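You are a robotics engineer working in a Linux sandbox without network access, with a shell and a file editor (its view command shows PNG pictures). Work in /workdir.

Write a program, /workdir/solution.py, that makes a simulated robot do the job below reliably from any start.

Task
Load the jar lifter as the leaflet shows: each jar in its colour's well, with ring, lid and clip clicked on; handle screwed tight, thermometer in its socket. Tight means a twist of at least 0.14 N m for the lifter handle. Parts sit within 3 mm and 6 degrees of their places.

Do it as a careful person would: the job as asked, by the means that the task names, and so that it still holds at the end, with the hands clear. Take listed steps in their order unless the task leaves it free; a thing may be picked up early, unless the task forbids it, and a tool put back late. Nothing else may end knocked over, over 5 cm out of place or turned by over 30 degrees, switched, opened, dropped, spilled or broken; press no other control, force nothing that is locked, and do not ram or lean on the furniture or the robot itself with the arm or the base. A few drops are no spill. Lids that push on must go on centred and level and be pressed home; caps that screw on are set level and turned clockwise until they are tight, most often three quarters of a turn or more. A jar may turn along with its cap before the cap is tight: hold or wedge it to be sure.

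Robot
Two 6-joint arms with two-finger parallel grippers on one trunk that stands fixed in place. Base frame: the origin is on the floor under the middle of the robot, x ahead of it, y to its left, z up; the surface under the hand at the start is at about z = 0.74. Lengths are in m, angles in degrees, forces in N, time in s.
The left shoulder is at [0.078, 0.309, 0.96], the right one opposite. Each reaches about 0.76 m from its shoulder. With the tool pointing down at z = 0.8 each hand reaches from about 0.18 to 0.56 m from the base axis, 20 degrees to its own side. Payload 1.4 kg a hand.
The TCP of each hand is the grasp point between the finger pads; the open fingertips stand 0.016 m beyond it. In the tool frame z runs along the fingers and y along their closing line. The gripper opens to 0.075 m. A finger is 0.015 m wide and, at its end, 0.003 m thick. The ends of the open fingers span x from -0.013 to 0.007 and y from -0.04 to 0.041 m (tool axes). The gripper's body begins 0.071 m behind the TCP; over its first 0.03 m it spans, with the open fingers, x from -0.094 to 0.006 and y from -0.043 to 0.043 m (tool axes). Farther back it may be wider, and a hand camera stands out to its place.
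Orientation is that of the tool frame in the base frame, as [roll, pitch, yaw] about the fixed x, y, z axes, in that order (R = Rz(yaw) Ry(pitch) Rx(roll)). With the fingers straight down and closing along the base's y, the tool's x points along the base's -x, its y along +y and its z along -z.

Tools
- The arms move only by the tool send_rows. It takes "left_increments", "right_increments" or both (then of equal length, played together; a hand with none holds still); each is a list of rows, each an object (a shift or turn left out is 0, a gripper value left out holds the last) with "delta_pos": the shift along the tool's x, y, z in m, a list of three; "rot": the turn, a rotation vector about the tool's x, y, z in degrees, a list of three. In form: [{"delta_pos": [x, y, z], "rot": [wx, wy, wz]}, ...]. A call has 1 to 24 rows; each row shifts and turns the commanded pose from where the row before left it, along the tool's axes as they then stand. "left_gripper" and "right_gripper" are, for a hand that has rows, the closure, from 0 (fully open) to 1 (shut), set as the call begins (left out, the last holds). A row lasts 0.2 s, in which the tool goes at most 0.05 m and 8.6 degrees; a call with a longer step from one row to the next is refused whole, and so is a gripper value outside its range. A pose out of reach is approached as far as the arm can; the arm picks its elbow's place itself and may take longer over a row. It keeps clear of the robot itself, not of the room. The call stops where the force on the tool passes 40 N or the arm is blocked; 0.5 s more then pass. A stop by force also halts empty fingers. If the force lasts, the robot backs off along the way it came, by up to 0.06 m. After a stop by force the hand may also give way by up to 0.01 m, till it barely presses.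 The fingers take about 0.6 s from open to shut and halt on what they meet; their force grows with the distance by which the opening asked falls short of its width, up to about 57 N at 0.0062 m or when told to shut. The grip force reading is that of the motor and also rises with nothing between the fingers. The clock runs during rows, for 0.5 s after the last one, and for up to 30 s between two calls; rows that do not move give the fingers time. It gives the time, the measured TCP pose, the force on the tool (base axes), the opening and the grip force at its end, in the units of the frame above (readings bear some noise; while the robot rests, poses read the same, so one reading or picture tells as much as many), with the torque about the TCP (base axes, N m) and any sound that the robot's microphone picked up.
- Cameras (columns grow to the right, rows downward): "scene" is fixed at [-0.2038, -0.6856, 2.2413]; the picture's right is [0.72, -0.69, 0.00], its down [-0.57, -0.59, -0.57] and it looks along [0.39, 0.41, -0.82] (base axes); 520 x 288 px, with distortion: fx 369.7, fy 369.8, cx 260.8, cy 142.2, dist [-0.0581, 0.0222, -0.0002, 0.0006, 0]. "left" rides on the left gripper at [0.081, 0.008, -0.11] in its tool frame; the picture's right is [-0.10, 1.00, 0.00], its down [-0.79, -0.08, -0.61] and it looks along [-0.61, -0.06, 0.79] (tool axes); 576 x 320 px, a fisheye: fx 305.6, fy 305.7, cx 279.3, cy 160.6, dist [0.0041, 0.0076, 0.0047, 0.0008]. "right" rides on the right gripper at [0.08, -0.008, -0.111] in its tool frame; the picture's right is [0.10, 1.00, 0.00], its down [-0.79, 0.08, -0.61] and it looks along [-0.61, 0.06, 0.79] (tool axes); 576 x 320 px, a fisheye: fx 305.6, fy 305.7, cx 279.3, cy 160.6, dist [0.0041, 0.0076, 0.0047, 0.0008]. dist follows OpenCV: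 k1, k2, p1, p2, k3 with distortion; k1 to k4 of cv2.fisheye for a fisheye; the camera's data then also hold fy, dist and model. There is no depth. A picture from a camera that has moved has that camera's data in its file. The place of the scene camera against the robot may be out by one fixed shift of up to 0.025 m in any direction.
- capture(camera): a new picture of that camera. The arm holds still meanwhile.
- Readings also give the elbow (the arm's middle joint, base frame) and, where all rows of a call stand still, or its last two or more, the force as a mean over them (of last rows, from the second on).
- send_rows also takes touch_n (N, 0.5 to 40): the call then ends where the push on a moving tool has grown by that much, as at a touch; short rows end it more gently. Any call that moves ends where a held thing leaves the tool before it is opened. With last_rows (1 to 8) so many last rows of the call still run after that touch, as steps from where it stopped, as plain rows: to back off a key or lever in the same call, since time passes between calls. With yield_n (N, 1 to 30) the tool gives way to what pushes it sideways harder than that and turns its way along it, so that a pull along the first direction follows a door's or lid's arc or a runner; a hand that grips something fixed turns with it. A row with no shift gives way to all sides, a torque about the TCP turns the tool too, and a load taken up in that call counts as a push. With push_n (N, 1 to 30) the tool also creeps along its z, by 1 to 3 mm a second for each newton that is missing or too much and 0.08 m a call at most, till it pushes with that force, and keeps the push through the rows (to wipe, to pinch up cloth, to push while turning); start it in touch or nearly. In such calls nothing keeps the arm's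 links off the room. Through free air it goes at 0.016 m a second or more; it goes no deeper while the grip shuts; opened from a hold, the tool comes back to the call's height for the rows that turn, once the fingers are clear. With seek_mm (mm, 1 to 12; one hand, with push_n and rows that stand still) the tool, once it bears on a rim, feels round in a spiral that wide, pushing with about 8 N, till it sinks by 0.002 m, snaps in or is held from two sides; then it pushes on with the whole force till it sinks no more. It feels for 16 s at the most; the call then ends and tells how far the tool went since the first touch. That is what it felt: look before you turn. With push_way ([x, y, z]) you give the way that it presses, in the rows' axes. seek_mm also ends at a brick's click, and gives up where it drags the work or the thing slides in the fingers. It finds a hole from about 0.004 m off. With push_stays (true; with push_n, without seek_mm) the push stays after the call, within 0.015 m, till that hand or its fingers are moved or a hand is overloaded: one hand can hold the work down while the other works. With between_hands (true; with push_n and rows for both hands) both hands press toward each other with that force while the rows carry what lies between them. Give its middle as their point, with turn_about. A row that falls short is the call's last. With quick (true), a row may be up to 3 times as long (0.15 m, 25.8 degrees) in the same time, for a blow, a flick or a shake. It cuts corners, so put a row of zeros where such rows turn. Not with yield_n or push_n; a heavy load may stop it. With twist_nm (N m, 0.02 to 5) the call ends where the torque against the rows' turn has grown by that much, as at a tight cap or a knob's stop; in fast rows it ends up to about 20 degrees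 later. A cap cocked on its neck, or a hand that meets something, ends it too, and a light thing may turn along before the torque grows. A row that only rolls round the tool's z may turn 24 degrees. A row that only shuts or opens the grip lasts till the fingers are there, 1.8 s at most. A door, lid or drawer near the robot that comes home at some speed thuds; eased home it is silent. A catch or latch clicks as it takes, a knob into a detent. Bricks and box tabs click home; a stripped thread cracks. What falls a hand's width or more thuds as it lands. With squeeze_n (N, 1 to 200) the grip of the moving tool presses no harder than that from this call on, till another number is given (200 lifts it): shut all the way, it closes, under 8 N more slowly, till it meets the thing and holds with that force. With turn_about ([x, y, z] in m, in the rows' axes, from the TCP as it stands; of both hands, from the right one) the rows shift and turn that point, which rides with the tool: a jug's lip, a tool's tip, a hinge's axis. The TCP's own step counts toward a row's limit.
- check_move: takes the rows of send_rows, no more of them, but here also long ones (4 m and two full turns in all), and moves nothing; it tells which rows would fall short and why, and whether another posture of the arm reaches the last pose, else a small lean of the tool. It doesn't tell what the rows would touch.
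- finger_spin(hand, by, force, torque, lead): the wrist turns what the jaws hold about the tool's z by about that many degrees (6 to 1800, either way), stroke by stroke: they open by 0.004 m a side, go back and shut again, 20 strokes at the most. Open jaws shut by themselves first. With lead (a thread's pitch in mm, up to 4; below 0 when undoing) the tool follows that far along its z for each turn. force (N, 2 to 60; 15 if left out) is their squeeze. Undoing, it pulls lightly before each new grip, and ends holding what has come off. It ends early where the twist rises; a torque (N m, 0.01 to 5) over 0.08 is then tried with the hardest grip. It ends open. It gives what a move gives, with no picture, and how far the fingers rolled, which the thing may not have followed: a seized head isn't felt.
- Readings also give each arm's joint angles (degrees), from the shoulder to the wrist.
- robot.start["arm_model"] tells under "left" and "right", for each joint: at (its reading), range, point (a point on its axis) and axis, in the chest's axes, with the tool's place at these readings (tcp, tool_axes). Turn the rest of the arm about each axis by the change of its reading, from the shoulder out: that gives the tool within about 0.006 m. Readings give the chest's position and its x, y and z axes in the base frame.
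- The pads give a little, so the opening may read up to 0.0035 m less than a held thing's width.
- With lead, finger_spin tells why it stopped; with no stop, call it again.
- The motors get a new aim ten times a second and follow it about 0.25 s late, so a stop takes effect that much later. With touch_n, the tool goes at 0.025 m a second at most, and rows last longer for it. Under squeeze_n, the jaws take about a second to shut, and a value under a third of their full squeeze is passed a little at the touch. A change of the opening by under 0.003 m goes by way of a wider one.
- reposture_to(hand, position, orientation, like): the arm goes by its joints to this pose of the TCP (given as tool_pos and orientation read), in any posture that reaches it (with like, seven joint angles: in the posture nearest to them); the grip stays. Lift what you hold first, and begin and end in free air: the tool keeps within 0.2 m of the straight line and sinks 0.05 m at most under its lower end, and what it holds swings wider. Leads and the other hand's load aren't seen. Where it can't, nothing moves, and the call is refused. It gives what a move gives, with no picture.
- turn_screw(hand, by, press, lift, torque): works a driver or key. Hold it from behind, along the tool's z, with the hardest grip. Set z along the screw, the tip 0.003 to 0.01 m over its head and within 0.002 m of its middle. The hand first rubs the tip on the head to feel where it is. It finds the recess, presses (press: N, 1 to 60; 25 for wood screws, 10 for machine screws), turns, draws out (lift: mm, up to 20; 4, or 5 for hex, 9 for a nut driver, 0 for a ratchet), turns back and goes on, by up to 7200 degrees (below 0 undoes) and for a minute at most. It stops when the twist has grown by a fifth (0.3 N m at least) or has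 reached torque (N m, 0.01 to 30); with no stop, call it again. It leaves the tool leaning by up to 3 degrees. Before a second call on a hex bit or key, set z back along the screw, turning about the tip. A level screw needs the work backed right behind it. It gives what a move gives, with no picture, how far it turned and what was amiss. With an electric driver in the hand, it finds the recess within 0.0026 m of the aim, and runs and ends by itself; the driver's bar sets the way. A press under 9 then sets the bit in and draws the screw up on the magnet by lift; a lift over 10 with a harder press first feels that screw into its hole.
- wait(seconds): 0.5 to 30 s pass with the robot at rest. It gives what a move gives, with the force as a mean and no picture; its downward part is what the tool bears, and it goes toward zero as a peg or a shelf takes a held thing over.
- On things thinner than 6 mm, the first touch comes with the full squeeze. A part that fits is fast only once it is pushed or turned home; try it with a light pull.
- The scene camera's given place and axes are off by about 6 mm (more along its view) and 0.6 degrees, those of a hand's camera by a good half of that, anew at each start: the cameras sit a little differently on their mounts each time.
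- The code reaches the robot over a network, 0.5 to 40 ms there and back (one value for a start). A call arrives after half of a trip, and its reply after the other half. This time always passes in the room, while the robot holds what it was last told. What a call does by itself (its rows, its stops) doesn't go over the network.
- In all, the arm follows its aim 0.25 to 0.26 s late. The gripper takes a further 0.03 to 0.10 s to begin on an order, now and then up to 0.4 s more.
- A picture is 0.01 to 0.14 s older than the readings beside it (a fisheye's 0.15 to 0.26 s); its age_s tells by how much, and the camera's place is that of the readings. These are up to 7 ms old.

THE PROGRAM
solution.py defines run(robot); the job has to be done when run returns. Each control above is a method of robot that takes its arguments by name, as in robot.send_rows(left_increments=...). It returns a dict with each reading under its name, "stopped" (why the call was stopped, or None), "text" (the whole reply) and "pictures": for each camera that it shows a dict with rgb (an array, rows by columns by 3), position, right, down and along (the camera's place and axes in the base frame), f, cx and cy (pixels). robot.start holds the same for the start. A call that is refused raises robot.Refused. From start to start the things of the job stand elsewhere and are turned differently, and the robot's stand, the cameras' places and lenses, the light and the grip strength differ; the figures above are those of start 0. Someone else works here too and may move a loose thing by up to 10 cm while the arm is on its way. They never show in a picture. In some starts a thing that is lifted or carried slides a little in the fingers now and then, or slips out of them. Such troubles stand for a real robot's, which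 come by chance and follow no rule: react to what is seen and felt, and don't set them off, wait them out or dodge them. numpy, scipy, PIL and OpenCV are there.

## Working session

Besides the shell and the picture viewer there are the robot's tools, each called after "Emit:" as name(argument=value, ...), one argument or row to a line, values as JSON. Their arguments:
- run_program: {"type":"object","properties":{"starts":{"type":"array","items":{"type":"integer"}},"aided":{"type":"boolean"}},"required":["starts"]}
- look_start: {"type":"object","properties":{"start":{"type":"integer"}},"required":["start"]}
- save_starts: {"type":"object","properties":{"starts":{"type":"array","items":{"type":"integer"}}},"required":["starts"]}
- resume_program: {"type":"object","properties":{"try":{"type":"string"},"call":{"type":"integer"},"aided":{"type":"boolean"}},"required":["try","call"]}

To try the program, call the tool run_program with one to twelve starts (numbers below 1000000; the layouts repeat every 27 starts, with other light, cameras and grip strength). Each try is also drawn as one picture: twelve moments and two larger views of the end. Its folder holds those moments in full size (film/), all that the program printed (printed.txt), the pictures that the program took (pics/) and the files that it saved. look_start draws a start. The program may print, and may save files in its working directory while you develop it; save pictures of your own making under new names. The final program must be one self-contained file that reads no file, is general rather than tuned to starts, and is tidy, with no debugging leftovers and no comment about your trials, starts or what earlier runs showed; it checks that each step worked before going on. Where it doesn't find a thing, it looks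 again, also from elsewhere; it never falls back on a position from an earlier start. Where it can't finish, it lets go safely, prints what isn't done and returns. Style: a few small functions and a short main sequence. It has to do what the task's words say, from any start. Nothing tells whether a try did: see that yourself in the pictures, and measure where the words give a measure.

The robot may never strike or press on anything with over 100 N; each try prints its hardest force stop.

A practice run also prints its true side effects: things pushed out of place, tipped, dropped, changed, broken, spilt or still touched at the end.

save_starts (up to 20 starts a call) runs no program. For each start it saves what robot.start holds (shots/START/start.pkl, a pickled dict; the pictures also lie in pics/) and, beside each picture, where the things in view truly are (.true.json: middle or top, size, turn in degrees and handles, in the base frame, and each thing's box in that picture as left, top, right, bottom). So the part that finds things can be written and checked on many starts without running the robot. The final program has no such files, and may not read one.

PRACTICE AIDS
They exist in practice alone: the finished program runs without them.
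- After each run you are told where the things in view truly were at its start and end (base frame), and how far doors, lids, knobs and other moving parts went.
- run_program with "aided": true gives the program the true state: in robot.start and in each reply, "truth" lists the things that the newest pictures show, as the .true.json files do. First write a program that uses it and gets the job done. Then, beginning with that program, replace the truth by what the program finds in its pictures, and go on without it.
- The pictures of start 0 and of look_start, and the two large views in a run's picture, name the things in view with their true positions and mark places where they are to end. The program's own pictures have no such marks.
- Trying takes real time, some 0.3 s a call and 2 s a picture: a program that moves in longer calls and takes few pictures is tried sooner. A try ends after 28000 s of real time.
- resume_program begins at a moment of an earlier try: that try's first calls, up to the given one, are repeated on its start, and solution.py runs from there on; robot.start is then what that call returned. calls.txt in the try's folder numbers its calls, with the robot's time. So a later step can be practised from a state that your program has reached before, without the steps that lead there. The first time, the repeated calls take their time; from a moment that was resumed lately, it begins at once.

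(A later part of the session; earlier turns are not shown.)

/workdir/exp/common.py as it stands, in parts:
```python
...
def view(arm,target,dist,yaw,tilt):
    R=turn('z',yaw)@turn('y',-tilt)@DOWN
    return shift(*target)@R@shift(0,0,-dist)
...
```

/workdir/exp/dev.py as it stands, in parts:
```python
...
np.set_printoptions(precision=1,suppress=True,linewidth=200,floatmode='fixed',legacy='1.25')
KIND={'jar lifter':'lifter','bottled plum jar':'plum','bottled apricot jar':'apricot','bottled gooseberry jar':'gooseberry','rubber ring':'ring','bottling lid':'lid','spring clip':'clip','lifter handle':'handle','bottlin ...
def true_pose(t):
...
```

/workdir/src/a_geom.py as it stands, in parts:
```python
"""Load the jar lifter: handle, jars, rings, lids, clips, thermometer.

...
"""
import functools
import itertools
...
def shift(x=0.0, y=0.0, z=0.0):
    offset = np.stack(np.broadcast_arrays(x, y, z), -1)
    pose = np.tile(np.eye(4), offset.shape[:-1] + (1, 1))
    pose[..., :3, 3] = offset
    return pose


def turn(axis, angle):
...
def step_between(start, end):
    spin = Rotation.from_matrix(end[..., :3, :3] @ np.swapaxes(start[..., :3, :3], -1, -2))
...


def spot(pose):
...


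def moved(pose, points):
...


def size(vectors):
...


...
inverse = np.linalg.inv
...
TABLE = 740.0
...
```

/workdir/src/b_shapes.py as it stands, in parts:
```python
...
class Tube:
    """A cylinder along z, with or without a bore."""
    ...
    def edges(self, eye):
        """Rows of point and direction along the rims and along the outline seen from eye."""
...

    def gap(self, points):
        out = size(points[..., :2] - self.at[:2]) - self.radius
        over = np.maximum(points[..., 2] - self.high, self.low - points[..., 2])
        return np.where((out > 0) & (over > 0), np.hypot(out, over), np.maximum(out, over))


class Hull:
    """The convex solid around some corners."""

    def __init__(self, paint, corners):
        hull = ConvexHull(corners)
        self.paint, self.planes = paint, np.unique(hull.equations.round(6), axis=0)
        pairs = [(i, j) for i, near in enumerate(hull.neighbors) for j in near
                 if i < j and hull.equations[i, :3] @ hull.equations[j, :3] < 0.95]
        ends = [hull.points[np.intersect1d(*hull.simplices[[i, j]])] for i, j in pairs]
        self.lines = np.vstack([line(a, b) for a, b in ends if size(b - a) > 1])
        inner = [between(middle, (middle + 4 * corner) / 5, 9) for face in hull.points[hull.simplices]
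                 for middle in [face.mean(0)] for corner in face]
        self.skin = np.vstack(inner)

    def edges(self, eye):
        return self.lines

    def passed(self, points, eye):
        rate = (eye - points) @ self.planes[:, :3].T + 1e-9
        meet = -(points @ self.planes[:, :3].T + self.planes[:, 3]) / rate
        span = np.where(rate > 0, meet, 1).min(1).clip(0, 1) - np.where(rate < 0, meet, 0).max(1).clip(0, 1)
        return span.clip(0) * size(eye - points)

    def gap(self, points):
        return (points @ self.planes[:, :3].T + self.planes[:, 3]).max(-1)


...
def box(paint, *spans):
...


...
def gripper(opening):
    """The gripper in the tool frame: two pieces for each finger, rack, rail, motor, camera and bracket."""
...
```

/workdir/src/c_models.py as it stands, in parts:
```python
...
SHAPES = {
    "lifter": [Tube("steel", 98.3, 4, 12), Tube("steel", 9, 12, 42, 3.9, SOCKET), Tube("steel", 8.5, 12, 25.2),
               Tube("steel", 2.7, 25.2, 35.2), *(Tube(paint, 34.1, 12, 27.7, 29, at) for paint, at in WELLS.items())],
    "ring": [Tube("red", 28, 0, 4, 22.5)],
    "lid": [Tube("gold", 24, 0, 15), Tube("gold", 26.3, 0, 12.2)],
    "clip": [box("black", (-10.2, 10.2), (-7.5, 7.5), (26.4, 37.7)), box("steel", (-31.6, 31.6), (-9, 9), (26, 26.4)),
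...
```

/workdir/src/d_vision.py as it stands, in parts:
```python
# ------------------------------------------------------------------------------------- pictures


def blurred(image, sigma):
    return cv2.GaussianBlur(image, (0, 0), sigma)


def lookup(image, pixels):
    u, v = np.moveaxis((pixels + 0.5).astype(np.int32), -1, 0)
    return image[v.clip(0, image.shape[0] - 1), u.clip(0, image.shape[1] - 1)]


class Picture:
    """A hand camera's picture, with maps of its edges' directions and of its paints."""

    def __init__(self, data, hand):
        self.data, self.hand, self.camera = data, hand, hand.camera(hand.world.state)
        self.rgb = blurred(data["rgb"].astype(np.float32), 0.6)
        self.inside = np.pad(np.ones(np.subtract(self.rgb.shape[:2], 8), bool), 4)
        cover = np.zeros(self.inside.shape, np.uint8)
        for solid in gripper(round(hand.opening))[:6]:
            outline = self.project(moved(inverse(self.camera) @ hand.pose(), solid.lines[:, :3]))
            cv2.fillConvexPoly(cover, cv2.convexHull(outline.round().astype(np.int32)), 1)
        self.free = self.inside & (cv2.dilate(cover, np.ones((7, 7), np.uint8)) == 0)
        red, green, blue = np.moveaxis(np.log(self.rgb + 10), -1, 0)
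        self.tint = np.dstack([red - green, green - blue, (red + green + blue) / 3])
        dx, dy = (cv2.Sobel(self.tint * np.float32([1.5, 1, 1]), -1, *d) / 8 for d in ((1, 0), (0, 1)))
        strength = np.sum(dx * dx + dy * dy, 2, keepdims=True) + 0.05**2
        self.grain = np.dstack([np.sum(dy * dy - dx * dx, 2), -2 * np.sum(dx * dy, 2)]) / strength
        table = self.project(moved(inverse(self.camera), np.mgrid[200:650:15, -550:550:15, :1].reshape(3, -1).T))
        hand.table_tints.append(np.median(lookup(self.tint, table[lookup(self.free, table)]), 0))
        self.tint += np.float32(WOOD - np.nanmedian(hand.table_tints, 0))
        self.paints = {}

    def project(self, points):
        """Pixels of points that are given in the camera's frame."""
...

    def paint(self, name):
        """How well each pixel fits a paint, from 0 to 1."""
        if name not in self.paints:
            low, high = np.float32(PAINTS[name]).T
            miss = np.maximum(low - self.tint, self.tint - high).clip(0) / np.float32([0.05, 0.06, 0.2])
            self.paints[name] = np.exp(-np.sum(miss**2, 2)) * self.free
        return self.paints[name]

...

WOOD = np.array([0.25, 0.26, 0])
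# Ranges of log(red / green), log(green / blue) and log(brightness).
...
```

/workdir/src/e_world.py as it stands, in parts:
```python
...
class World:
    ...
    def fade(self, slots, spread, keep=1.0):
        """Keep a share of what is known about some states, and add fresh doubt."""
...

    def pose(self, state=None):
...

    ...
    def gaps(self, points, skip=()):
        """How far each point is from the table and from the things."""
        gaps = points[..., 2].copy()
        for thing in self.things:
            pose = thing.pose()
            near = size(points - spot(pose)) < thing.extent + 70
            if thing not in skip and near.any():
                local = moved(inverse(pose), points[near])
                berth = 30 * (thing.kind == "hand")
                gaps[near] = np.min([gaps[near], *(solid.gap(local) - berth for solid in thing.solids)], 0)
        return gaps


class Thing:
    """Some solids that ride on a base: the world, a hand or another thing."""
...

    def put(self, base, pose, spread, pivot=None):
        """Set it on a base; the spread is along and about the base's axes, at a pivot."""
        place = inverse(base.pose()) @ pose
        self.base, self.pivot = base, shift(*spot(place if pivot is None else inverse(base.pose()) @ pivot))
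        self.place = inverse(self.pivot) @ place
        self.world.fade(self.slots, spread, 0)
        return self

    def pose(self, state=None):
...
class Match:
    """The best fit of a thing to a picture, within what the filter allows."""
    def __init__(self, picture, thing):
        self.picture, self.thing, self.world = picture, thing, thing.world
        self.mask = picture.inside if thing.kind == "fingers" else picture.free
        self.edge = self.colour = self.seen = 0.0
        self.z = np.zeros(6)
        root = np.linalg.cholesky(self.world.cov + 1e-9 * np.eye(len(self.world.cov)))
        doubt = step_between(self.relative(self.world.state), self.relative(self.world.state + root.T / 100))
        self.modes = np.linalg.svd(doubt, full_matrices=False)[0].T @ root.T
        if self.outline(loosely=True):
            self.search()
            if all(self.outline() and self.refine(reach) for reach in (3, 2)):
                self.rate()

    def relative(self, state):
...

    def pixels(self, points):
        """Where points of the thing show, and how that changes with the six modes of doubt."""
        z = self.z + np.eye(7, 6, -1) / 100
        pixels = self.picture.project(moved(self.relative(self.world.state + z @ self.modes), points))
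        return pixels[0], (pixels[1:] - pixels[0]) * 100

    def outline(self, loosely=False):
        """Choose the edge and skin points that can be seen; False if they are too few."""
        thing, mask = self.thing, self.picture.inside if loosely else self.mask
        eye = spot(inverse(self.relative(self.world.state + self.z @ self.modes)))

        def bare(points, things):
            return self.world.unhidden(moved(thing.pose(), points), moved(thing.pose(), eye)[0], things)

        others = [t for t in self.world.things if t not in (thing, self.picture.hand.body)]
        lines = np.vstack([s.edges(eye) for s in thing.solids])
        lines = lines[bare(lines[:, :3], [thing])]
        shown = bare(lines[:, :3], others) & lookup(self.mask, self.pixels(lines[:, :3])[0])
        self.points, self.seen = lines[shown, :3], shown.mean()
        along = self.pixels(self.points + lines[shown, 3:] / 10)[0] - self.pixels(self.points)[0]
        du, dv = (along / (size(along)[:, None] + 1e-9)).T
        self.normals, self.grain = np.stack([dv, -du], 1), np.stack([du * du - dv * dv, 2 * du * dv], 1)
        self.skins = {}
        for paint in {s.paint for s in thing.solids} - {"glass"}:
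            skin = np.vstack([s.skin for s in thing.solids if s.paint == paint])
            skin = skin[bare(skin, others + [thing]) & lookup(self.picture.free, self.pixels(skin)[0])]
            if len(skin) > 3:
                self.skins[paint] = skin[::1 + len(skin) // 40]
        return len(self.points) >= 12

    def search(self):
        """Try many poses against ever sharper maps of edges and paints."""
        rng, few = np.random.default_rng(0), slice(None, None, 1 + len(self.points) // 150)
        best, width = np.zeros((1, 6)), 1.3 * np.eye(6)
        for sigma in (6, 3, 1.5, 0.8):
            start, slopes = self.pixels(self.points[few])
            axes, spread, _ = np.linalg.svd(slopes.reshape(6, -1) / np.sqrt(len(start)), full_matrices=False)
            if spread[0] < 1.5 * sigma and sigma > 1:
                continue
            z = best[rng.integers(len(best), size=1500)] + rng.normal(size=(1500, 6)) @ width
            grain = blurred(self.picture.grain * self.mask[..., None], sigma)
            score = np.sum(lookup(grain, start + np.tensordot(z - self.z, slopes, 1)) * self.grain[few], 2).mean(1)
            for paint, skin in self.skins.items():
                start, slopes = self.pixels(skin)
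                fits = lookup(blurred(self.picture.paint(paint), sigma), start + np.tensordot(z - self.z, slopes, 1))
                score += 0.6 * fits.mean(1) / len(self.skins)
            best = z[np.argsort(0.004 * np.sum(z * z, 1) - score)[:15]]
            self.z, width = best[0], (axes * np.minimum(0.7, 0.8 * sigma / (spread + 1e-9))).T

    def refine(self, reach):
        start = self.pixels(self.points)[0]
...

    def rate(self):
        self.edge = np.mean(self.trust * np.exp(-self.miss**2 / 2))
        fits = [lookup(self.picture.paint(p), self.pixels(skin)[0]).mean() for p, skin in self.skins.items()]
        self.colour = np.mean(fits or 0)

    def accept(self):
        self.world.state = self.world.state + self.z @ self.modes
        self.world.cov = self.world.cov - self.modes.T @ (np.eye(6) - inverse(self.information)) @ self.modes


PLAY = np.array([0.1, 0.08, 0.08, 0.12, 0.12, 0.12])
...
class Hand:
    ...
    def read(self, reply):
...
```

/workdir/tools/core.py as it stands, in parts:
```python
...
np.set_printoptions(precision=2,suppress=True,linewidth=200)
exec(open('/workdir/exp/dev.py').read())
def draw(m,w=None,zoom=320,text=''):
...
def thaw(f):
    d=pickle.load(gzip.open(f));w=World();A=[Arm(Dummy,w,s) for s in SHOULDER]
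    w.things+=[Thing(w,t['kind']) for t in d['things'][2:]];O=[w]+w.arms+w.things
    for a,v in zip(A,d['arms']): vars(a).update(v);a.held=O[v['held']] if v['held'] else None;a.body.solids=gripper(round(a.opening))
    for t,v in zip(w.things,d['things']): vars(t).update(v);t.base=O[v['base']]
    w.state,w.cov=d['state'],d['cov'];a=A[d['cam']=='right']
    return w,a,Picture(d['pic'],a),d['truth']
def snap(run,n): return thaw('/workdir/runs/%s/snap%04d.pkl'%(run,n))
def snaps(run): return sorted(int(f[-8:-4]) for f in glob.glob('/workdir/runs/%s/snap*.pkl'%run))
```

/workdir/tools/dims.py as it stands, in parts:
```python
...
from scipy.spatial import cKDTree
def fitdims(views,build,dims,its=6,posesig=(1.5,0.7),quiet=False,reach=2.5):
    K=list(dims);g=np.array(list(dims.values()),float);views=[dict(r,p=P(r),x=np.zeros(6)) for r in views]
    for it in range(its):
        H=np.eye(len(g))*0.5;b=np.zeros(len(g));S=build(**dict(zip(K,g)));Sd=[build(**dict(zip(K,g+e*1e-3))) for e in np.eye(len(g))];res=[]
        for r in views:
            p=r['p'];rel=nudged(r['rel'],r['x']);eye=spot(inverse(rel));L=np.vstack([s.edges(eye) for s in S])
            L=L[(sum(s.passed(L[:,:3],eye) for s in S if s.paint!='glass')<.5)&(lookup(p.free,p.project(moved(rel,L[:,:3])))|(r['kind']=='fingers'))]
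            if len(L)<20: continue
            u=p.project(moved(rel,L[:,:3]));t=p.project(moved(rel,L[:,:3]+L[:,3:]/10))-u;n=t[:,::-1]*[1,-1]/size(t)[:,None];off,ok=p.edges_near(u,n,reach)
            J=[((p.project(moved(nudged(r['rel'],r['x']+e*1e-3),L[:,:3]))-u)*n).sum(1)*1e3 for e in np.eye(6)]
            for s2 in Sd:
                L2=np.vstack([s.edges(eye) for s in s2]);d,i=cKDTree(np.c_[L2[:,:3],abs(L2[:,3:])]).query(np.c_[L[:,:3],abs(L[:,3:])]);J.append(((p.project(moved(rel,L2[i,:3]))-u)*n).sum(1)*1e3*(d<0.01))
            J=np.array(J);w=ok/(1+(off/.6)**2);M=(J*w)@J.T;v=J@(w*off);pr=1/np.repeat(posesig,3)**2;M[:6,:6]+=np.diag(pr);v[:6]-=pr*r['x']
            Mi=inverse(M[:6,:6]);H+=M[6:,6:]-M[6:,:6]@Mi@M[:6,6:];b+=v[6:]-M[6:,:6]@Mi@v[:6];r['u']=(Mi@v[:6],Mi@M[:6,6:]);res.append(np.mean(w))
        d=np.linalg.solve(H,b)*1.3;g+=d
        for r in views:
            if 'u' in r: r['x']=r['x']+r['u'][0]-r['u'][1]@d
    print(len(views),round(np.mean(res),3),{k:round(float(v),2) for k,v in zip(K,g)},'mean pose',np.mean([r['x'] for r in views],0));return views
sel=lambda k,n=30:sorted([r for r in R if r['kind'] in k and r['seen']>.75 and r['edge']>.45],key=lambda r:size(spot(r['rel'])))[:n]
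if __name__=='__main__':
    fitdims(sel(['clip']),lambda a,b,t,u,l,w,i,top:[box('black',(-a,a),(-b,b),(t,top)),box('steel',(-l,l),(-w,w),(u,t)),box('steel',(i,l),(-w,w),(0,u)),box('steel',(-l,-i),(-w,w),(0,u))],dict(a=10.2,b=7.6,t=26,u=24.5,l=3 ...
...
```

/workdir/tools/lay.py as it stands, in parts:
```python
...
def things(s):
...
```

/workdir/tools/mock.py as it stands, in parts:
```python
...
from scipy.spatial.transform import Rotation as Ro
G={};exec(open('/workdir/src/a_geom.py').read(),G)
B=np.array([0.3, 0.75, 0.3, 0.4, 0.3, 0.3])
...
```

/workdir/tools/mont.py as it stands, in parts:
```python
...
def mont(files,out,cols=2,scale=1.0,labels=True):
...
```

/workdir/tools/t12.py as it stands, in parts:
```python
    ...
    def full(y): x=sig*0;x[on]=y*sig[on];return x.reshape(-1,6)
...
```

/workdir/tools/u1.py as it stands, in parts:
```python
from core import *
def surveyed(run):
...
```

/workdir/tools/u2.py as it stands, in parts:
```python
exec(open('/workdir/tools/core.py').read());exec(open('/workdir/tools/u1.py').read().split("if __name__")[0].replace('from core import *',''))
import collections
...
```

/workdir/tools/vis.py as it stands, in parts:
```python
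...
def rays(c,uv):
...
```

View /workdir/view/a.png

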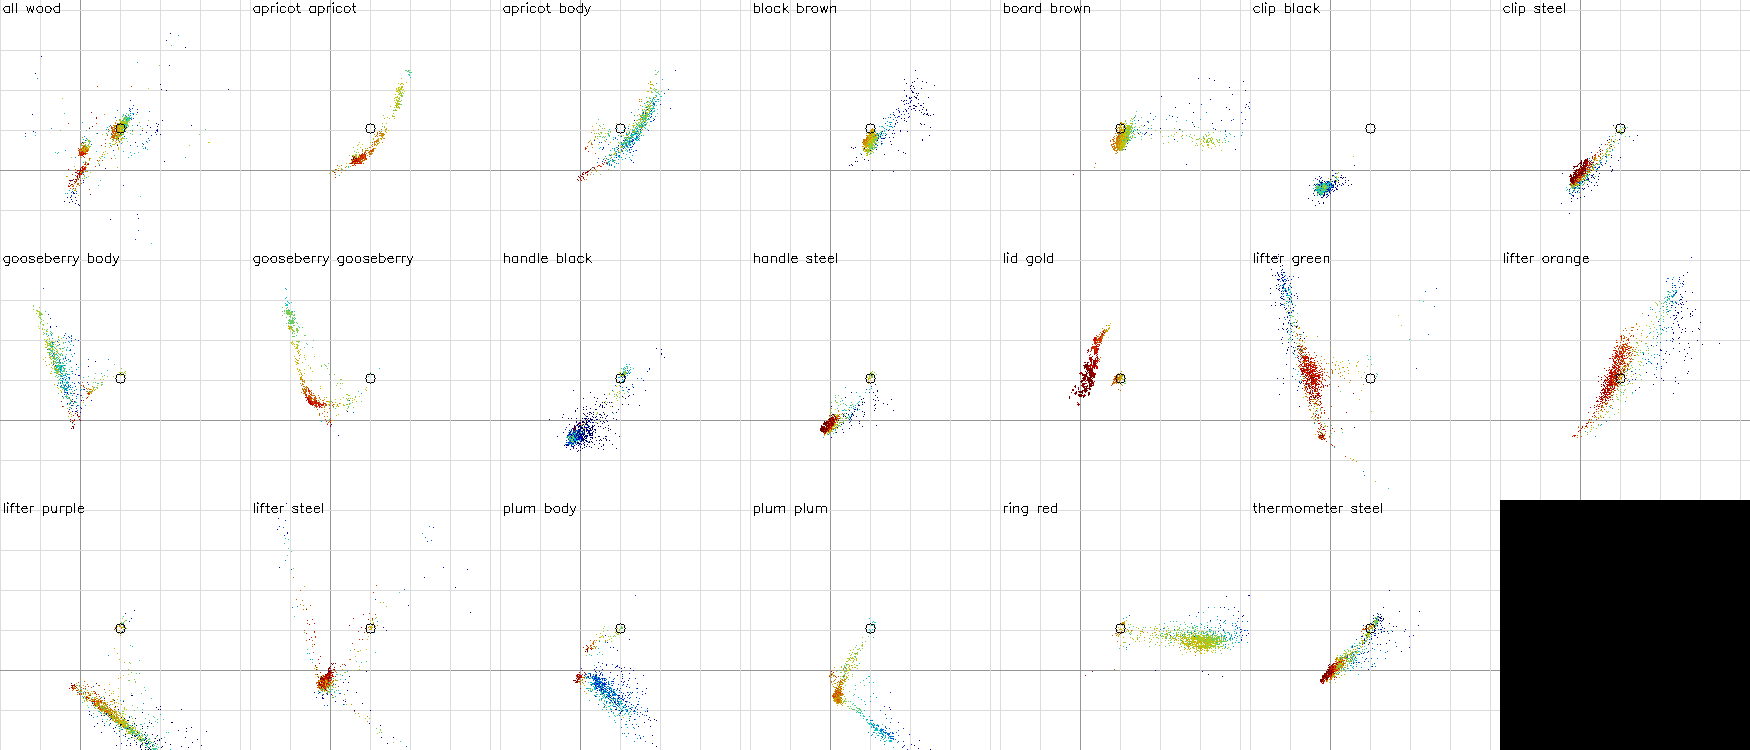

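```bash
cd /workdir && python3 - <<'E'
s=open('src/d_vision.py').read()
i=s.index('WOOD = np')
s=s[:i].rstrip()+'\n\n\n'
head='''# ------------------------------------------------------------------------------------- pictures

# A tint is log(red / green), log(green / blue) and log(brightness), shifted so that the table reads WOOD.
# Glare pales a paint, so each is a line from a pale to a deep tint, with a width and a range of brightness.
WOOD = np.array([0.3, 0.36, 0])
PAINTS = {
    "green": ((-0.03, 0.2), (-0.25, 1.1), 0.06, (-9, 9)),
    "orange": ((0.3, 0.5), (0.68, 0.95), 0.06, (-9, 9)),
    "purple": ((0.17, -0.07), (0.7, -0.5), 0.07, (-9, 9)),
    "apricot": ((0.24, 0.14), (0.54, 0.64), 0.025, (-0.8, 9)),
    "red": ((0.62, 0.27), (1.1, 0.33), 0.08, (-9, 9)),
    "gold": ((0.08, 0.29), (0.25, 0.8), 0.04, (-9, 9)),
    "brown": ((0.29, 0.25), (0.6, 0.55), 0.02, (-9, 9)),
    "steel": ((0, 0), (0.14, 0.17), 0.04, (-0.2, 9)),
    "black": ((-0.02, -0.02), (0.08, 0.06), 0.04, (-9, -0.25)),
    "paper": ((0, 0), (0.1, 0.12), 0.05, (-9, 9)),
    "glaze": ((-0.2, 0.1), (-0.6, 0.3), 0.08, (-9, 9)),
    "glass": ((0, 0), (1, 1), 9, (-9, 9)),
}
'''
s=head+s.split('\n',1)[1]
old=s[s.index('            low, high = np.float32(PAINTS'):s.index('        return self.paints[name]')]
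s=s.replace(old,'''            pale, deep, width, lights = map(np.float32, PAINTS[name])
            colour, way, light = self.tint[..., :2] - pale, deep - pale, self.tint[..., 2]
            aside = size(colour - (colour @ way / (way @ way)).clip(0, 1)[..., None] * way)
            miss = (2 * aside / width - 2).clip(0) ** 2 + ((light - light.clip(*lights)) / 0.2) ** 2
            self.paints[name] = np.exp(-miss.clip(0, 20)) * self.free
''')
s=s.replace("self.data, self.hand, self.camera = data, hand,","self.data, self.hand, self.camera = data, copy.copy(hand),")
old=s[s.index('        cover = np.zeros'):s.index('        red, green, blue')]
s=s.replace(old,'''        self.free = self.inside & ~self.cover(hand.pose(), gripper(round(hand.opening))[:6])
''')
s=s.replace('''    def paint(self, name):''','''    def cover(self, pose, solids):
        """The pixels on or next to some solids."""
        cover = np.zeros(self.inside.shape, np.uint8)
        for solid in solids:
            outline = self.project(moved(inverse(self.camera) @ pose, solid.edges(np.ones(3))[:, :3]))
            cv2.fillConvexPoly(cover, cv2.convexHull(outline.round().astype(np.int32)), 1)
        return cv2.dilate(cover, np.ones((7, 7), np.uint8)) > 0

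    def paint(self, name):''')
open('src/d_vision.py','w').write(s)
s=open('src/a_geom.py').read().replace('import functools','import copy\nimport functools');open('src/a_geom.py','w').write(s)
E
cat > tools/d3.py <<'E'
exec(open('/workdir/tools/core.py').read())
from scipy.spatial import cKDTree
s=open('tools/dims.py').read();exec(s[s.index('def fitdims'):s.index('sel=lambda')]);P=lambda r:r['pic']
def views(kind,runs,n=30,far=420):
    V=[]
    for run in runs:
        for k in snaps(run):
            w,a,p,T=snap(run,k);t=next((t for t in w.things if t.kind==kind),None)
            if t is None or size(spot(t.pose()@shift(z=80))-spot(p.camera))>far: continue
            w.fade(t.slots,[2,2,2,1,1,1]);m=Match(p,t)
            if m.seen>.7 and m.edge>.42: V.append(dict(pic=p,kind=kind,rel=m.relative(w.state+m.z@m.modes),m=m))
    return sorted(V,key=lambda r:size(spot(r['rel']@shift(z=80))))[:n]
if __name__=='__main__':
    runs=sorted(os.path.basename(r) for r in glob.glob('runs/01[56]_*') if os.path.isdir(r))
    SHAPES['handle']=[Tube('black',13,123,146),Tube('black',15.8,126,143),Tube('steel',6.5,0,123,3.3)]
    V=views('handle',runs)
    fitdims(V,lambda R,Q,k0,k1,k2,r,top,bot:[Tube('black',Q,k0,top),Tube('black',R,k1,k2),Tube('steel',r,bot,k0,3.3)],dict(R=15.8,Q=13,k0=123,k1=126,k2=143,r=6.5,top=146,bot=0),10)
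    V2=views('thermometer',runs)
    fitdims(V2,lambda R,k,r,top,bot:[Tube('black',R,k,top),Tube('steel',r,bot,k)],dict(R=19,k=113.5,r=3,top=126,bot=1),10)
    mont([draw(r['m'],zoom=380) for r in V[:10:2]+V2[:10:2]],'view/a.png',5)
E
time python3 tools/d3.py 2>&1 | grep -v Warn
```

```text
  return _methods._mean(a, axis=axis, dtype=dtype,
  ret = um.true_divide(
  self.tint += np.float32(WOOD - np.nanmedian(hand.table_tints, 0))
30 0.603 {'R': 15.74, 'Q': 11.87, 'k0': 122.54, 'k1': 125.26, 'k2': 144.34, 'r': 6.78, 'top': 147.78, 'bot': 0.99} mean pose [ 0.0 -0.1  0.0  0.0  0.0 -0.0]
30 0.611 {'R': 18.33, 'k': 113.04, 'r': 2.3, 'top': 126.0, 'bot': 1.1} mean pose [ 0.1  0.1  0.0  0.0  0.0 -0.1]
real	1m22.898s
user	1m20.895s
sys	0m1.599s
```

View /workdir/view/a.png

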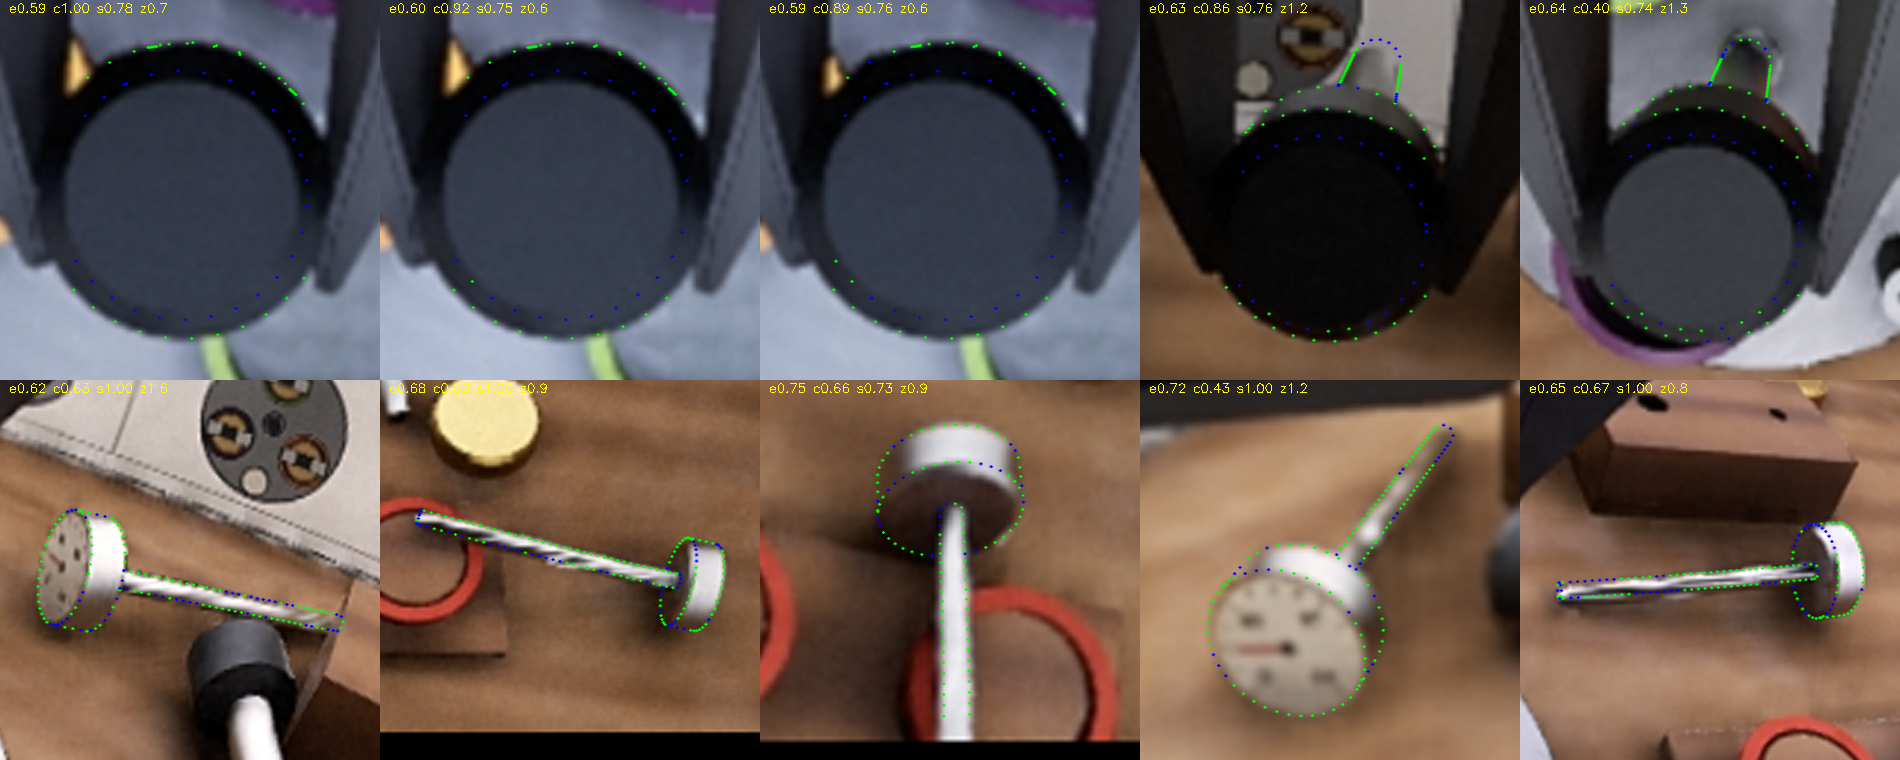

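```bash
cd /workdir && cat > src/c_models.py <<'E'
WELLS = {"green": (0, 62), "orange": (53.7, -31), "purple": (-53.7, -31)}
JARS = {"gooseberry jar": ("green", "green"), "apricot jar": ("orange", "apricot"), "plum jar": ("purple", "purple")}
SOCKET = (0, -78)
SHAPES = {
    "lifter": [Tube("steel", 98.3, 4, 12), Tube("steel", 9, 12, 42, 3.9, SOCKET), Tube("steel", 8.5, 12, 25.2),
               Tube("steel", 2.7, 25.2, 35.2), *(Tube(paint, 34.1, 12, 27.7, 29, at) for paint, at in WELLS.items())],
    **{jar: [Tube("glass", 28, 0, 70.6), Tube("glass", 21.5, 70.6, 81), Tube(paint, 18.6, 73, 82.5), Fruit(paint, 14, 10, 55)]
       for jar, (_, paint) in JARS.items()},
    "ring": [Tube("red", 28, 0, 4, 22.5)],
    "lid": [Tube("gold", 24, 12.2, 15), Tube("gold", 26.3, 0, 12.2)],
    "clip": [box("black", (-10.2, 10.2), (-7.5, 7.5), (26.4, 37.7)), box("steel", (-31.6, 31.6), (-9, 9), (26, 26.4)),
             box("any", (31.2, 31.6), (-9, 9), (0, 26)), box("any", (-31.6, -31.2), (-9, 9), (0, 26))],
    "handle": [Tube("black", 11.9, 142.3, 146), Tube("black", 15.8, 122, 142.3), Tube("steel", 6.8, 0, 122, 3.3)],
    "thermometer": [Tube("steel", 18.7, 113.2, 126), Tube("steel", 2.7, 1, 113.2)],
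    "block": [box("brown", (-65, 65), (-35, 35), (0, 38))],
    "board": [box("brown", (-125, 125), (-36, 36), (0, 8)), *(Tube("any", 20.5, 8, 24, 0, (x, 0)) for x in (-86, 0, 86))],
    "leaflet": [Hull("paper", [(x, y + t, z) for x in (-210, 210) for y, z in ((0, 0), (134, 265)) for t in (0, 0.9)])],
    "cup": [Tube("glaze", 38, 0, 92, 33)],
    "sugar": [box("red", (-50, 50), (-30, 30), (0, 28)), box("steel", (-50, 50), (-30, 30), (28, 140))],
    "shelf": [box("black", (-120, 140), (-460, 460), (90, 165))],
}
# How things that don't stand upright lie on the table, with their heads at the origin.
LYING = {"handle": shift(z=16.7) @ turn("x", 85.8) @ shift(z=-132), "thermometer": shift(z=19.7) @ turn("x", 82) @ shift(z=-120)}

E
python3 - <<'E'
s=open('src/b_shapes.py').read()
s=s.replace('''class Hull:''','''class Fruit(Tube):
    """A cylinder that shows a colour but no sharp edges."""

    def edges(self, eye):
        return np.zeros((0, 6))


class Hull:''')
open('src/b_shapes.py','w').write(s)
s=open('src/d_vision.py').read()
s=s.replace('''    "glass": ((0, 0), (1, 1), 9, (-9, 9)),
''','')
s=s.replace('''        hand.table_tints.append(np.median(lookup(self.tint, table[lookup(self.free, table)]), 0))
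        self.tint += np.float32(WOOD - np.nanmedian(hand.table_tints, 0))
        self.paints = {}
''','''        table = lookup(self.tint, table[lookup(self.free, table)])
        hand.table_tints += [np.median(table, 0)] if len(table) > 200 else []
        self.tint += np.float32(WOOD - np.median(hand.table_tints or [(0.25, 0.25, 4.6)], 0))
        self.paints = {"glass": self.free, "any": self.free}
''')
s=s.replace("outline = self.project(moved(inverse(self.camera) @ pose, solid.edges(np.ones(3))[:, :3]))","outline = self.pixels(moved(pose, np.vstack([solid.skin, solid.edges(np.ones(3))[:, :3]])))")
s=s.replace("self.project(moved(inverse(self.camera), np.mgrid[200:650:15, -550:550:15, :1].reshape(3, -1).T))","self.pixels(np.mgrid[200:650:15, -550:550:15, :1].reshape(3, -1).T)")
s=s.replace('''    def cover(self''','''    def pixels(self, points):
        return self.project(moved(inverse(self.camera), points))

    def cover(self''')
open('src/d_vision.py','w').write(s)
s=open('src/e_world.py').read()
s=s.replace('''for paint in {s.paint for s in thing.solids} - {"glass"}:''','''for paint in sorted({s.paint for s in thing.solids} & set(PAINTS)):''')
s=s.replace('''            self.search()
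            if all(self.outline() and self.refine(reach) for reach in (3, 2)):
                self.rate()
''','''            fits = [copy.copy(self).fit(z) for z in (self.z, self.search())]
            vars(self).update(vars(max(fits, key=lambda m: m.edge + 0.3 * m.colour - 0.003 * m.z @ m.z)))

    def fit(self, z):
        self.z = z
        if all(self.outline() and self.refine(reach) for reach in (3, 2)):
            self.edge = np.mean(self.trust * np.exp(-self.miss**2 / 2))
            fits = [lookup(self.picture.paint(p), self.pixels(skin)[0]).mean() for p, skin in self.skins.items()]
            self.colour = np.mean(fits or 0)
        return self
''')
s=s[:s.index('    def rate(self)')]+s[s.index('    def accept(self)'):]
s=s.replace('''(spread + 1e-9))).T
''','''(spread + 1e-9))).T
        return self.z
''')
open('src/e_world.py','w').write(s)
for f in ['exp/dev.py']:
    s=open(f).read()
    s=s.replace("'plum',","'plum jar',").replace("'apricot',","'apricot jar',").replace("'gooseberry',","'gooseberry jar',").replace("KIND={","FRUITS={k:v[0] for k,v in JARS.items()}\nKIND={")
    open(f,'w').write(s)
s=open('tools/core.py').read()
s=s.replace("    w.things+=[Thing","    for t in d['things']: t['kind']+=' jar'*(t['kind']+' jar' in JARS)\n    w.things+=[Thing")
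open('tools/core.py','w').write(s)
E
cat > src/g_find.py <<'E'
# -------------------------------------------------------------------------------- finding things

CELL = 4
TABLE_SPAN = np.array([(140, -720), (920, 720)])
TURNS = {"lifter": 360, "handle": 360, "thermometer": 360, "leaflet": 360, "clip": 180, "block": 180, "board": 180, "sugar": 180}


class Finder:
    """Finds things on a part of the table, from the paints that some pictures show at each height."""

    def __init__(self, world, pictures, span=TABLE_SPAN):
        self.world, self.pictures, self.rays = world, pictures, {}
        self.x, self.y = np.meshgrid(*(np.arange(*ends, CELL) for ends in np.transpose(span)), indexing="ij")

    def unexplained(self, picture):
        share = picture.free.astype(np.float32)
        for thing in self.world.things:
            for solid in thing.solids if thing.kind in SHAPES else ():
                share *= 1 - picture.cover(thing.pose(), [solid]) * picture.paint(solid.paint)
        return share

    def layer(self, paint, level):
        """How well each cell at a height shows a paint, mostly as the nearest cameras see it."""
        if level not in self.rays:
            cells = np.dstack([self.x, self.y, np.full(self.x.shape, level * CELL)])
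            self.rays[level] = [(np.int16(p.pixels(cells) + 0.5), np.float32(500 / size(cells - spot(p.camera))) ** 4)
                                for p in self.pictures]
        weights = [near * lookup(share, pixels) for share, (pixels, near) in zip(self.shares, self.rays[level])]
        fits = [lookup(p.paint(paint), pixels) for p, (pixels, _) in zip(self.pictures, self.rays[level])]
        return np.sum(np.multiply(weights, fits), 0) / (np.sum(weights, 0) + 0.1)

    def guesses(self, thing, rests):
        """Poses where a thing's paints show on it and not beside it, the likeliest first."""
        self.shares, layer = [self.unexplained(p) for p in self.pictures], functools.cache(self.layer)
        rng, scores = np.random.default_rng(0), np.zeros((len(rests), *self.x.shape), np.float32)
        painted = [solid for solid in thing.solids if solid.paint in PAINTS]
        for solid in painted:
            around = rng.choice(solid.skin, 400) + rng.normal(0, 12, (400, 3)) * [1, 1, 0]
            points = np.vstack([rng.choice(solid.skin, 24), around[thing.gap(around) > 8][:16]])
            for score, cells in zip(scores, (moved(rests, points) / CELL).round().astype(int)):
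                fits = [np.roll(layer(solid.paint, k), (-i, -j), (0, 1)) for i, j, k in cells]
                score += np.log(np.clip(sum(fits[:24]) / 24 - sum(fits[24:]) / 20, 0.02, 1)) / len(painted)
        while scores.max() > np.log(0.06):
            n, i, j = np.unravel_index(scores.argmax(), scores.shape)
            self.score = np.exp(scores.max())
            yield shift(self.x[i, j], self.y[i, j]) @ rests[n]
            alike = size(step_between(rests[n], rests) / [1, 1, 10, 1, 1, 30]) < 1
            scores[alike[:, None, None] & (np.hypot(self.x - self.x[i, j], self.y - self.y[i, j]) < 25)] = -9

    def check(self, thing, pose, doubt):
        """Put a thing at a guessed pose and match it in the best pictures; tell how well it fits."""
        yaw, tilt = 5 * (thing.kind in TURNS) + 0.01, 5 * (thing.kind in LYING) + 0.05
        head = pose @ inverse(LYING.get(thing.kind, np.eye(4))) @ shift(z=18)
        thing.put(self.world, pose, [doubt, doubt, tilt / 2, tilt, tilt, yaw], head)
        skin, fits = moved(pose, thing.skin), []
        views = [(lookup(p.free, p.pixels(skin)).mean() ** 2 * 400 / size(skin - spot(p.camera)).mean(), p) for p in self.pictures]
        for worth, picture in sorted(views, key=lambda view: -view[0])[:3]:
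            if worth > 0.3:
                self.world.fade(picture.hand.play, PLAY, 0)
                match = Match(picture, thing)
                fits.append((match.edge, match.colour, match.seen * worth + 1e-6))
                if match.edge > 0.36:
                    match.accept()
        self.fit = np.average(fits, 0, np.array(fits)[:, 2]) if fits else np.zeros(3)
        return self.fit[0] + 0.3 * self.fit[1]

    def find(self, thing, doubt=4, tries=4):
        yaws = turn("z", np.arange(0, TURNS.get(thing.kind, 1), 5 if thing.extent > 100 else 12))
        rests = shift(z=[20, 0]) if thing.kind == "ring" else yaws @ LYING.get(thing.kind, np.eye(4))
        before, out = (self.world.state, self.world.cov), []
        for pose in itertools.islice(self.guesses(thing, rests), tries):
            out.append((self.check(thing, pose, doubt), pose, self.score, self.fit, thing.pose()))
            self.world.state, self.world.cov = before
        return out

E
python3 - <<'E'
s=open('/workdir/src/e_world.py').read()
s=s.replace('''                local = moved(inverse(pose), points[near])
                berth = 30 * (thing.kind == "hand")
                gaps[near] = np.min([gaps[near], *(solid.gap(local) - berth for solid in thing.solids)], 0)
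''','''                berth = 30 * (thing.kind == "hand")
                gaps[near] = np.minimum(gaps[near], thing.gap(moved(inverse(pose), points[near])) - berth)
''')
s=s.replace('''    def put(self, base''','''    def gap(self, points):
        return np.min([solid.gap(points) for solid in self.solids], 0)

    def put(self, base''')
open('/workdir/src/e_world.py','w').write(s)
E
cat > tools/f1.py <<'E'
exec(open('/workdir/tools/core.py').read());exec(open('/workdir/tools/u1.py').read().split("if __name__")[0].replace('from core import *',''))
from lay import things
KIND.update({'leaflet':'leaflet','stoneware cup':'cup','jam sugar box':'sugar'})
WANT=['leaflet','cup','sugar','ring','ring','ring','board','block',*JARS,'lid','lid','lid','handle','clip','clip','clip','thermometer']
def err(kind,pose,T):
    E=[size(spot(pose@shift(0,96*(kind=='leaflet'),t['size'][2]*500))-np.array(t['centre'])*1000+[0,0,TABLE]) for t in T if KIND.get(t['name'])==kind]
    return min(E or [-1])
if __name__=='__main__':
  for run in sys.argv[1:]:
    w,P,T=surveyed(run);T+=things(int(run.split('start')[1])%27);w.things=[t for t in w.things if t.kind in('shelf','lifter')];F=Finder(w,P);print(run)
    for k in WANT:
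        t0=time.time();t=Thing(w,k);C=F.find(t)
        print(' ',k,'%.1fs'%(time.time()-t0),' | '.join('%.2f e%.2f c%.2f %d'%(c[2],*c[3][:2],err(k,c[4],T)) for c in C))
        if C: c=max(C,key=lambda c:c[0]+c[2]/2);F.check(t,c[1],4);w.things.append(t)
E
time python3 tools/f1.py 016_start44 016_start41
```

```text
016_start44
  leaflet 6.4s 0.49 e0.31 c0.35 -1 | 0.47 e0.22 c0.59 -1 | 0.46 e0.20 c0.55 -1 | 0.46 e0.26 c0.43 -1
  cup 1.5s 0.10 e0.30 c0.01 -1 | 0.07 e0.26 c0.01 -1
  sugar 4.2s 0.30 e0.66 c0.54 -1 | 0.27 e0.84 c0.55 -1 | 0.24 e0.36 c0.54 -1 | 0.24 e0.47 c0.40 -1
  ring 1.5s 0.87 e0.85 c0.99 2 | 0.85 e0.85 c1.00 2 | 0.84 e0.82 c0.98 3 | 0.73 e0.73 c0.99 22
  ring 1.5s 0.85 e0.85 c1.00 2 | 0.84 e0.83 c0.97 3 | 0.74 e0.68 c0.96 22 | 0.60 e0.66 c0.86 20
  ring 1.6s 0.84 e0.82 c0.98 3 | 0.74 e0.66 c0.87 21 | 0.36 e0.20 c0.23 923 | 0.36 e0.24 c0.18 940
  board 2.5s 0.55 e0.68 c0.36 1 | 0.54 e0.44 c0.38 37 | 0.52 e0.46 c0.26 76 | 0.50 e0.60 c0.48 8
  block 2.4s 0.51 e0.24 c0.32 16 | 0.47 e0.27 c0.32 24 | 0.46 e0.35 c0.33 40 | 0.44 e0.15 c0.47 36
  gooseberry jar 2.3s 0.72 e0.73 c0.80 2 | 0.36 e0.61 c0.79 4 | 0.26 e0.53 c0.82 6 | 0.25 e0.24 c0.34 457
  apricot jar 1.7s 0.50 e0.71 c0.50 2 | 0.46 e0.48 c0.51 674 | 0.35 e0.23 c0.50 572 | 0.34 e0.25 c0.63 775
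  plum jar 1.5s 0.61 e0.68 c0.65 1 | 0.38 e0.59 c0.62 2 | 0.17 e0.40 c0.54 13 | 0.13 e0.32 c0.38 145
  lid 1.5s 0.84 e0.76 c0.82 1 | 0.83 e0.75 c0.82 1 | 0.63 e0.74 c0.69 2 | 0.38 e0.46 c0.83 4
  lid 1.4s 0.83 e0.75 c0.81 1 | 0.63 e0.74 c0.69 2 | 0.38 e0.46 c0.83 4 | 0.33 e0.67 c0.83 1
  lid 2.0s 0.63 e0.74 c0.68 2 | 0.31 e0.25 c0.49 912 | 0.29 e0.22 c0.39 878 | 0.25 e0.20 c0.44 875
  handle 3.4s 0.36 e0.31 c0.48 237 | 0.35 e0.29 c0.44 250 | 0.35 e0.29 c0.50 226 | 0.35 e0.34 c0.33 255
  clip 2.0s 0.70 e0.76 c0.82 0 | 0.69 e0.79 c0.83 1 | 0.61 e0.72 c0.81 1 | 0.58 e0.73 c0.80 1
  clip 2.1s 0.70 e0.77 c0.81 0 | 0.61 e0.72 c0.83 0 | 0.49 e0.36 c0.54 3 | 0.47 e0.76 c0.82 0
  clip 2.7s 0.61 e0.72 c0.81 0 | 0.49 e0.36 c0.51 3 | 0.42 e0.65 c0.78 0 | 0.32 e0.35 c0.36 4
  thermometer 3.9s 0.61 e0.41 c0.82 79 | 0.59 e0.38 c0.61 91 | 0.53 e0.37 c0.64 77 | 0.53 e0.38 c0.82 80
016_start41
  leaflet 5.4s 0.51 e0.30 c0.50 253 | 0.50 e0.29 c0.52 228 | 0.48 e0.38 c0.55 202 | 0.46 e0.29 c0.52 257
  cup 2.7s 0.11 e0.32 c0.00 -1 | 0.09 e0.27 c0.01 -1 | 0.08 e0.34 c0.00 -1 | 0.07 e0.28 c0.04 -1
  sugar 5.0s 0.26 e0.88 c0.40 -1 | 0.23 e0.45 c0.42 -1 | 0.20 e0.35 c0.23 -1 | 0.19 e0.42 c0.46 -1
  ring 1.6s 0.74 e0.86 c0.96 1 | 0.73 e0.84 c0.98 0 | 0.71 e0.87 c0.96 0 | 0.52 e0.53 c0.58 21
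  ring 1.6s 0.74 e0.84 c0.98 0 | 0.74 e0.86 c0.96 1 | 0.52 e0.54 c0.63 21 | 0.42 e0.75 c0.97 22
  ring 1.7s 0.76 e0.84 c0.98 0 | 0.44 e0.69 c0.80 22 | 0.32 e0.36 c0.24 48 | 0.31 e0.26 c0.15 862
  board 2.4s 0.69 e0.78 c0.58 0 | 0.58 e0.51 c0.51 48 | 0.54 e0.41 c0.44 45 | 0.53 e0.55 c0.38 83
  block 2.2s 0.47 e0.28 c0.33 -1 | 0.43 e0.41 c0.25 -1 | 0.43 e0.64 c0.38 -1 | 0.41 e0.18 c0.44 -1
  gooseberry jar 2.3s 0.63 e0.58 c0.71 3 | 0.40 e0.48 c0.74 12 | 0.39 e0.64 c0.65 2 | 0.28 e0.23 c0.24 299
  apricot jar 2.3s 0.50 e0.71 c0.63 1 | 0.40 e0.14 c0.24 115 | 0.36 e0.29 c0.47 437 | 0.35 e0.36 c0.38 384
  plum jar 2.3s 0.60 e0.72 c0.75 1 | 0.36 e0.73 c0.75 2 | 0.33 e0.32 c0.61 35 | 0.16 e0.38 c0.25 339
  lid 2.0s 0.85 e0.79 c0.80 0 | 0.74 e0.77 c0.82 1 | 0.66 e0.82 c0.67 1 | 0.41 e0.37 c0.86 373
  lid 1.6s 0.74 e0.77 c0.82 1 | 0.66 e0.82 c0.68 1 | 0.41 e0.38 c0.86 373 | 0.41 e0.27 c0.75 360
  lid 2.0s 0.66 e0.82 c0.68 1 | 0.41 e0.37 c0.86 373 | 0.41 e0.27 c0.75 359 | 0.41 e0.28 c0.93 390
  handle 5.1s 0.48 e0.63 c0.56 2 | 0.48 e0.63 c0.54 3 | 0.47 e0.65 c0.50 3 | 0.44 e0.66 c0.51 2
  clip 3.0s 0.63 e0.78 c0.68 0 | 0.62 e0.79 c0.69 0 | 0.59 e0.78 c0.74 0 | 0.56 e0.78 c0.71 0
  clip 3.1s 0.59 e0.78 c0.75 0 | 0.56 e0.78 c0.72 0 | 0.42 e0.75 c0.71 1 | 0.41 e0.32 c0.47 0
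  clip 3.0s 0.42 e0.76 c0.73 1 | 0.34 e0.33 c0.45 422 | 0.32 e0.33 c0.43 2 | 0.32 e0.34 c0.55 189
  thermometer 3.3s 0.58 e0.29 c0.91 273 | 0.56 e0.26 c0.95 273 | 0.54 e0.33 c0.85 283 | 0.53 e0.23 c1.00 547
real	1m55.169s
user	1m53.115s
sys	0m1.115s
```

```bash
cd /workdir && python3 - <<'E'
s=open('src/c_models.py').read()
s=''.join(l for l in s.splitlines(True) if not l.startswith(('    "leaflet"','    "cup"','    "sugar"')))
s=s.replace('''[Tube("steel", 98.3, 4, 12), Tube("steel", 9, 12, 42, 3.9, SOCKET), Tube("steel", 8.5, 12, 25.2),
               Tube("steel", 2.7''','''[Tube("grey", 98.3, 4, 12), Tube("any", 9, 12, 42, 3.9, SOCKET), Tube("any", 8.5, 12, 25.2),
               Tube("any", 2.7''')
s=s.replace('Tube("black", 11.9','Tube("any", 11.9')
open('src/c_models.py','w').write(s)
s=open('src/d_vision.py').read()
s=s.replace('"paper"','"grey"');s=''.join(l for l in s.splitlines(True) if 'glaze' not in l)
open('src/d_vision.py','w').write(s)
s=open('src/g_find.py').read()
s=s.replace('"leaflet": 360, ','').replace(', "sugar": 180','')
s=s.replace('''        return np.sum(np.multiply(weights, fits), 0) / (np.sum(weights, 0) + 0.1)
''','''        layer = np.sum(np.multiply(weights, fits), 0) / (np.sum(weights, 0) + 0.1)
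        if paint == "steel":  # wide grey areas are paper
            layer *= 1 - cv2.dilate(np.uint8(blurred(self.layer("grey", level), 6) > 0.7), np.ones((9, 9)))
        return layer
''')
s=s.replace("        head = pose @","        doubt = doubt + 5 * (thing.kind in ('block', 'board'))\n        head = pose @")
open('src/g_find.py','w').write(s)
s=open('tools/f1.py').read().replace("'leaflet','cup','sugar',","")
open('tools/f1.py','w').write(s)
E
cat > tools/f2.py <<'E'
exec(open('/workdir/tools/f1.py').read().split("\nif __name__")[0])
ims=[]
for run in sys.argv[2:]:
    w,P,T=surveyed(run);w.things=[t for t in w.things if t.kind in('shelf','lifter','ring')];F=Finder(w,P);F.shares=[F.unexplained(p) for p in P]
    for a in sys.argv[1].split(','):
        k,z=a.split(':');ims.append(cv2.cvtColor((F.layer(k,int(z)//4)[::-1,::-1]*255).astype('u1'),cv2.COLOR_GRAY2BGR))
mont(ims,'view/a.png',sys.argv[1].count(',')+1,1.3)
E
python3 tools/f2.py brown:36,steel:12,black:16,apricot:40 016_start44 016_start41 016_start49
```

```text
(no output)
```

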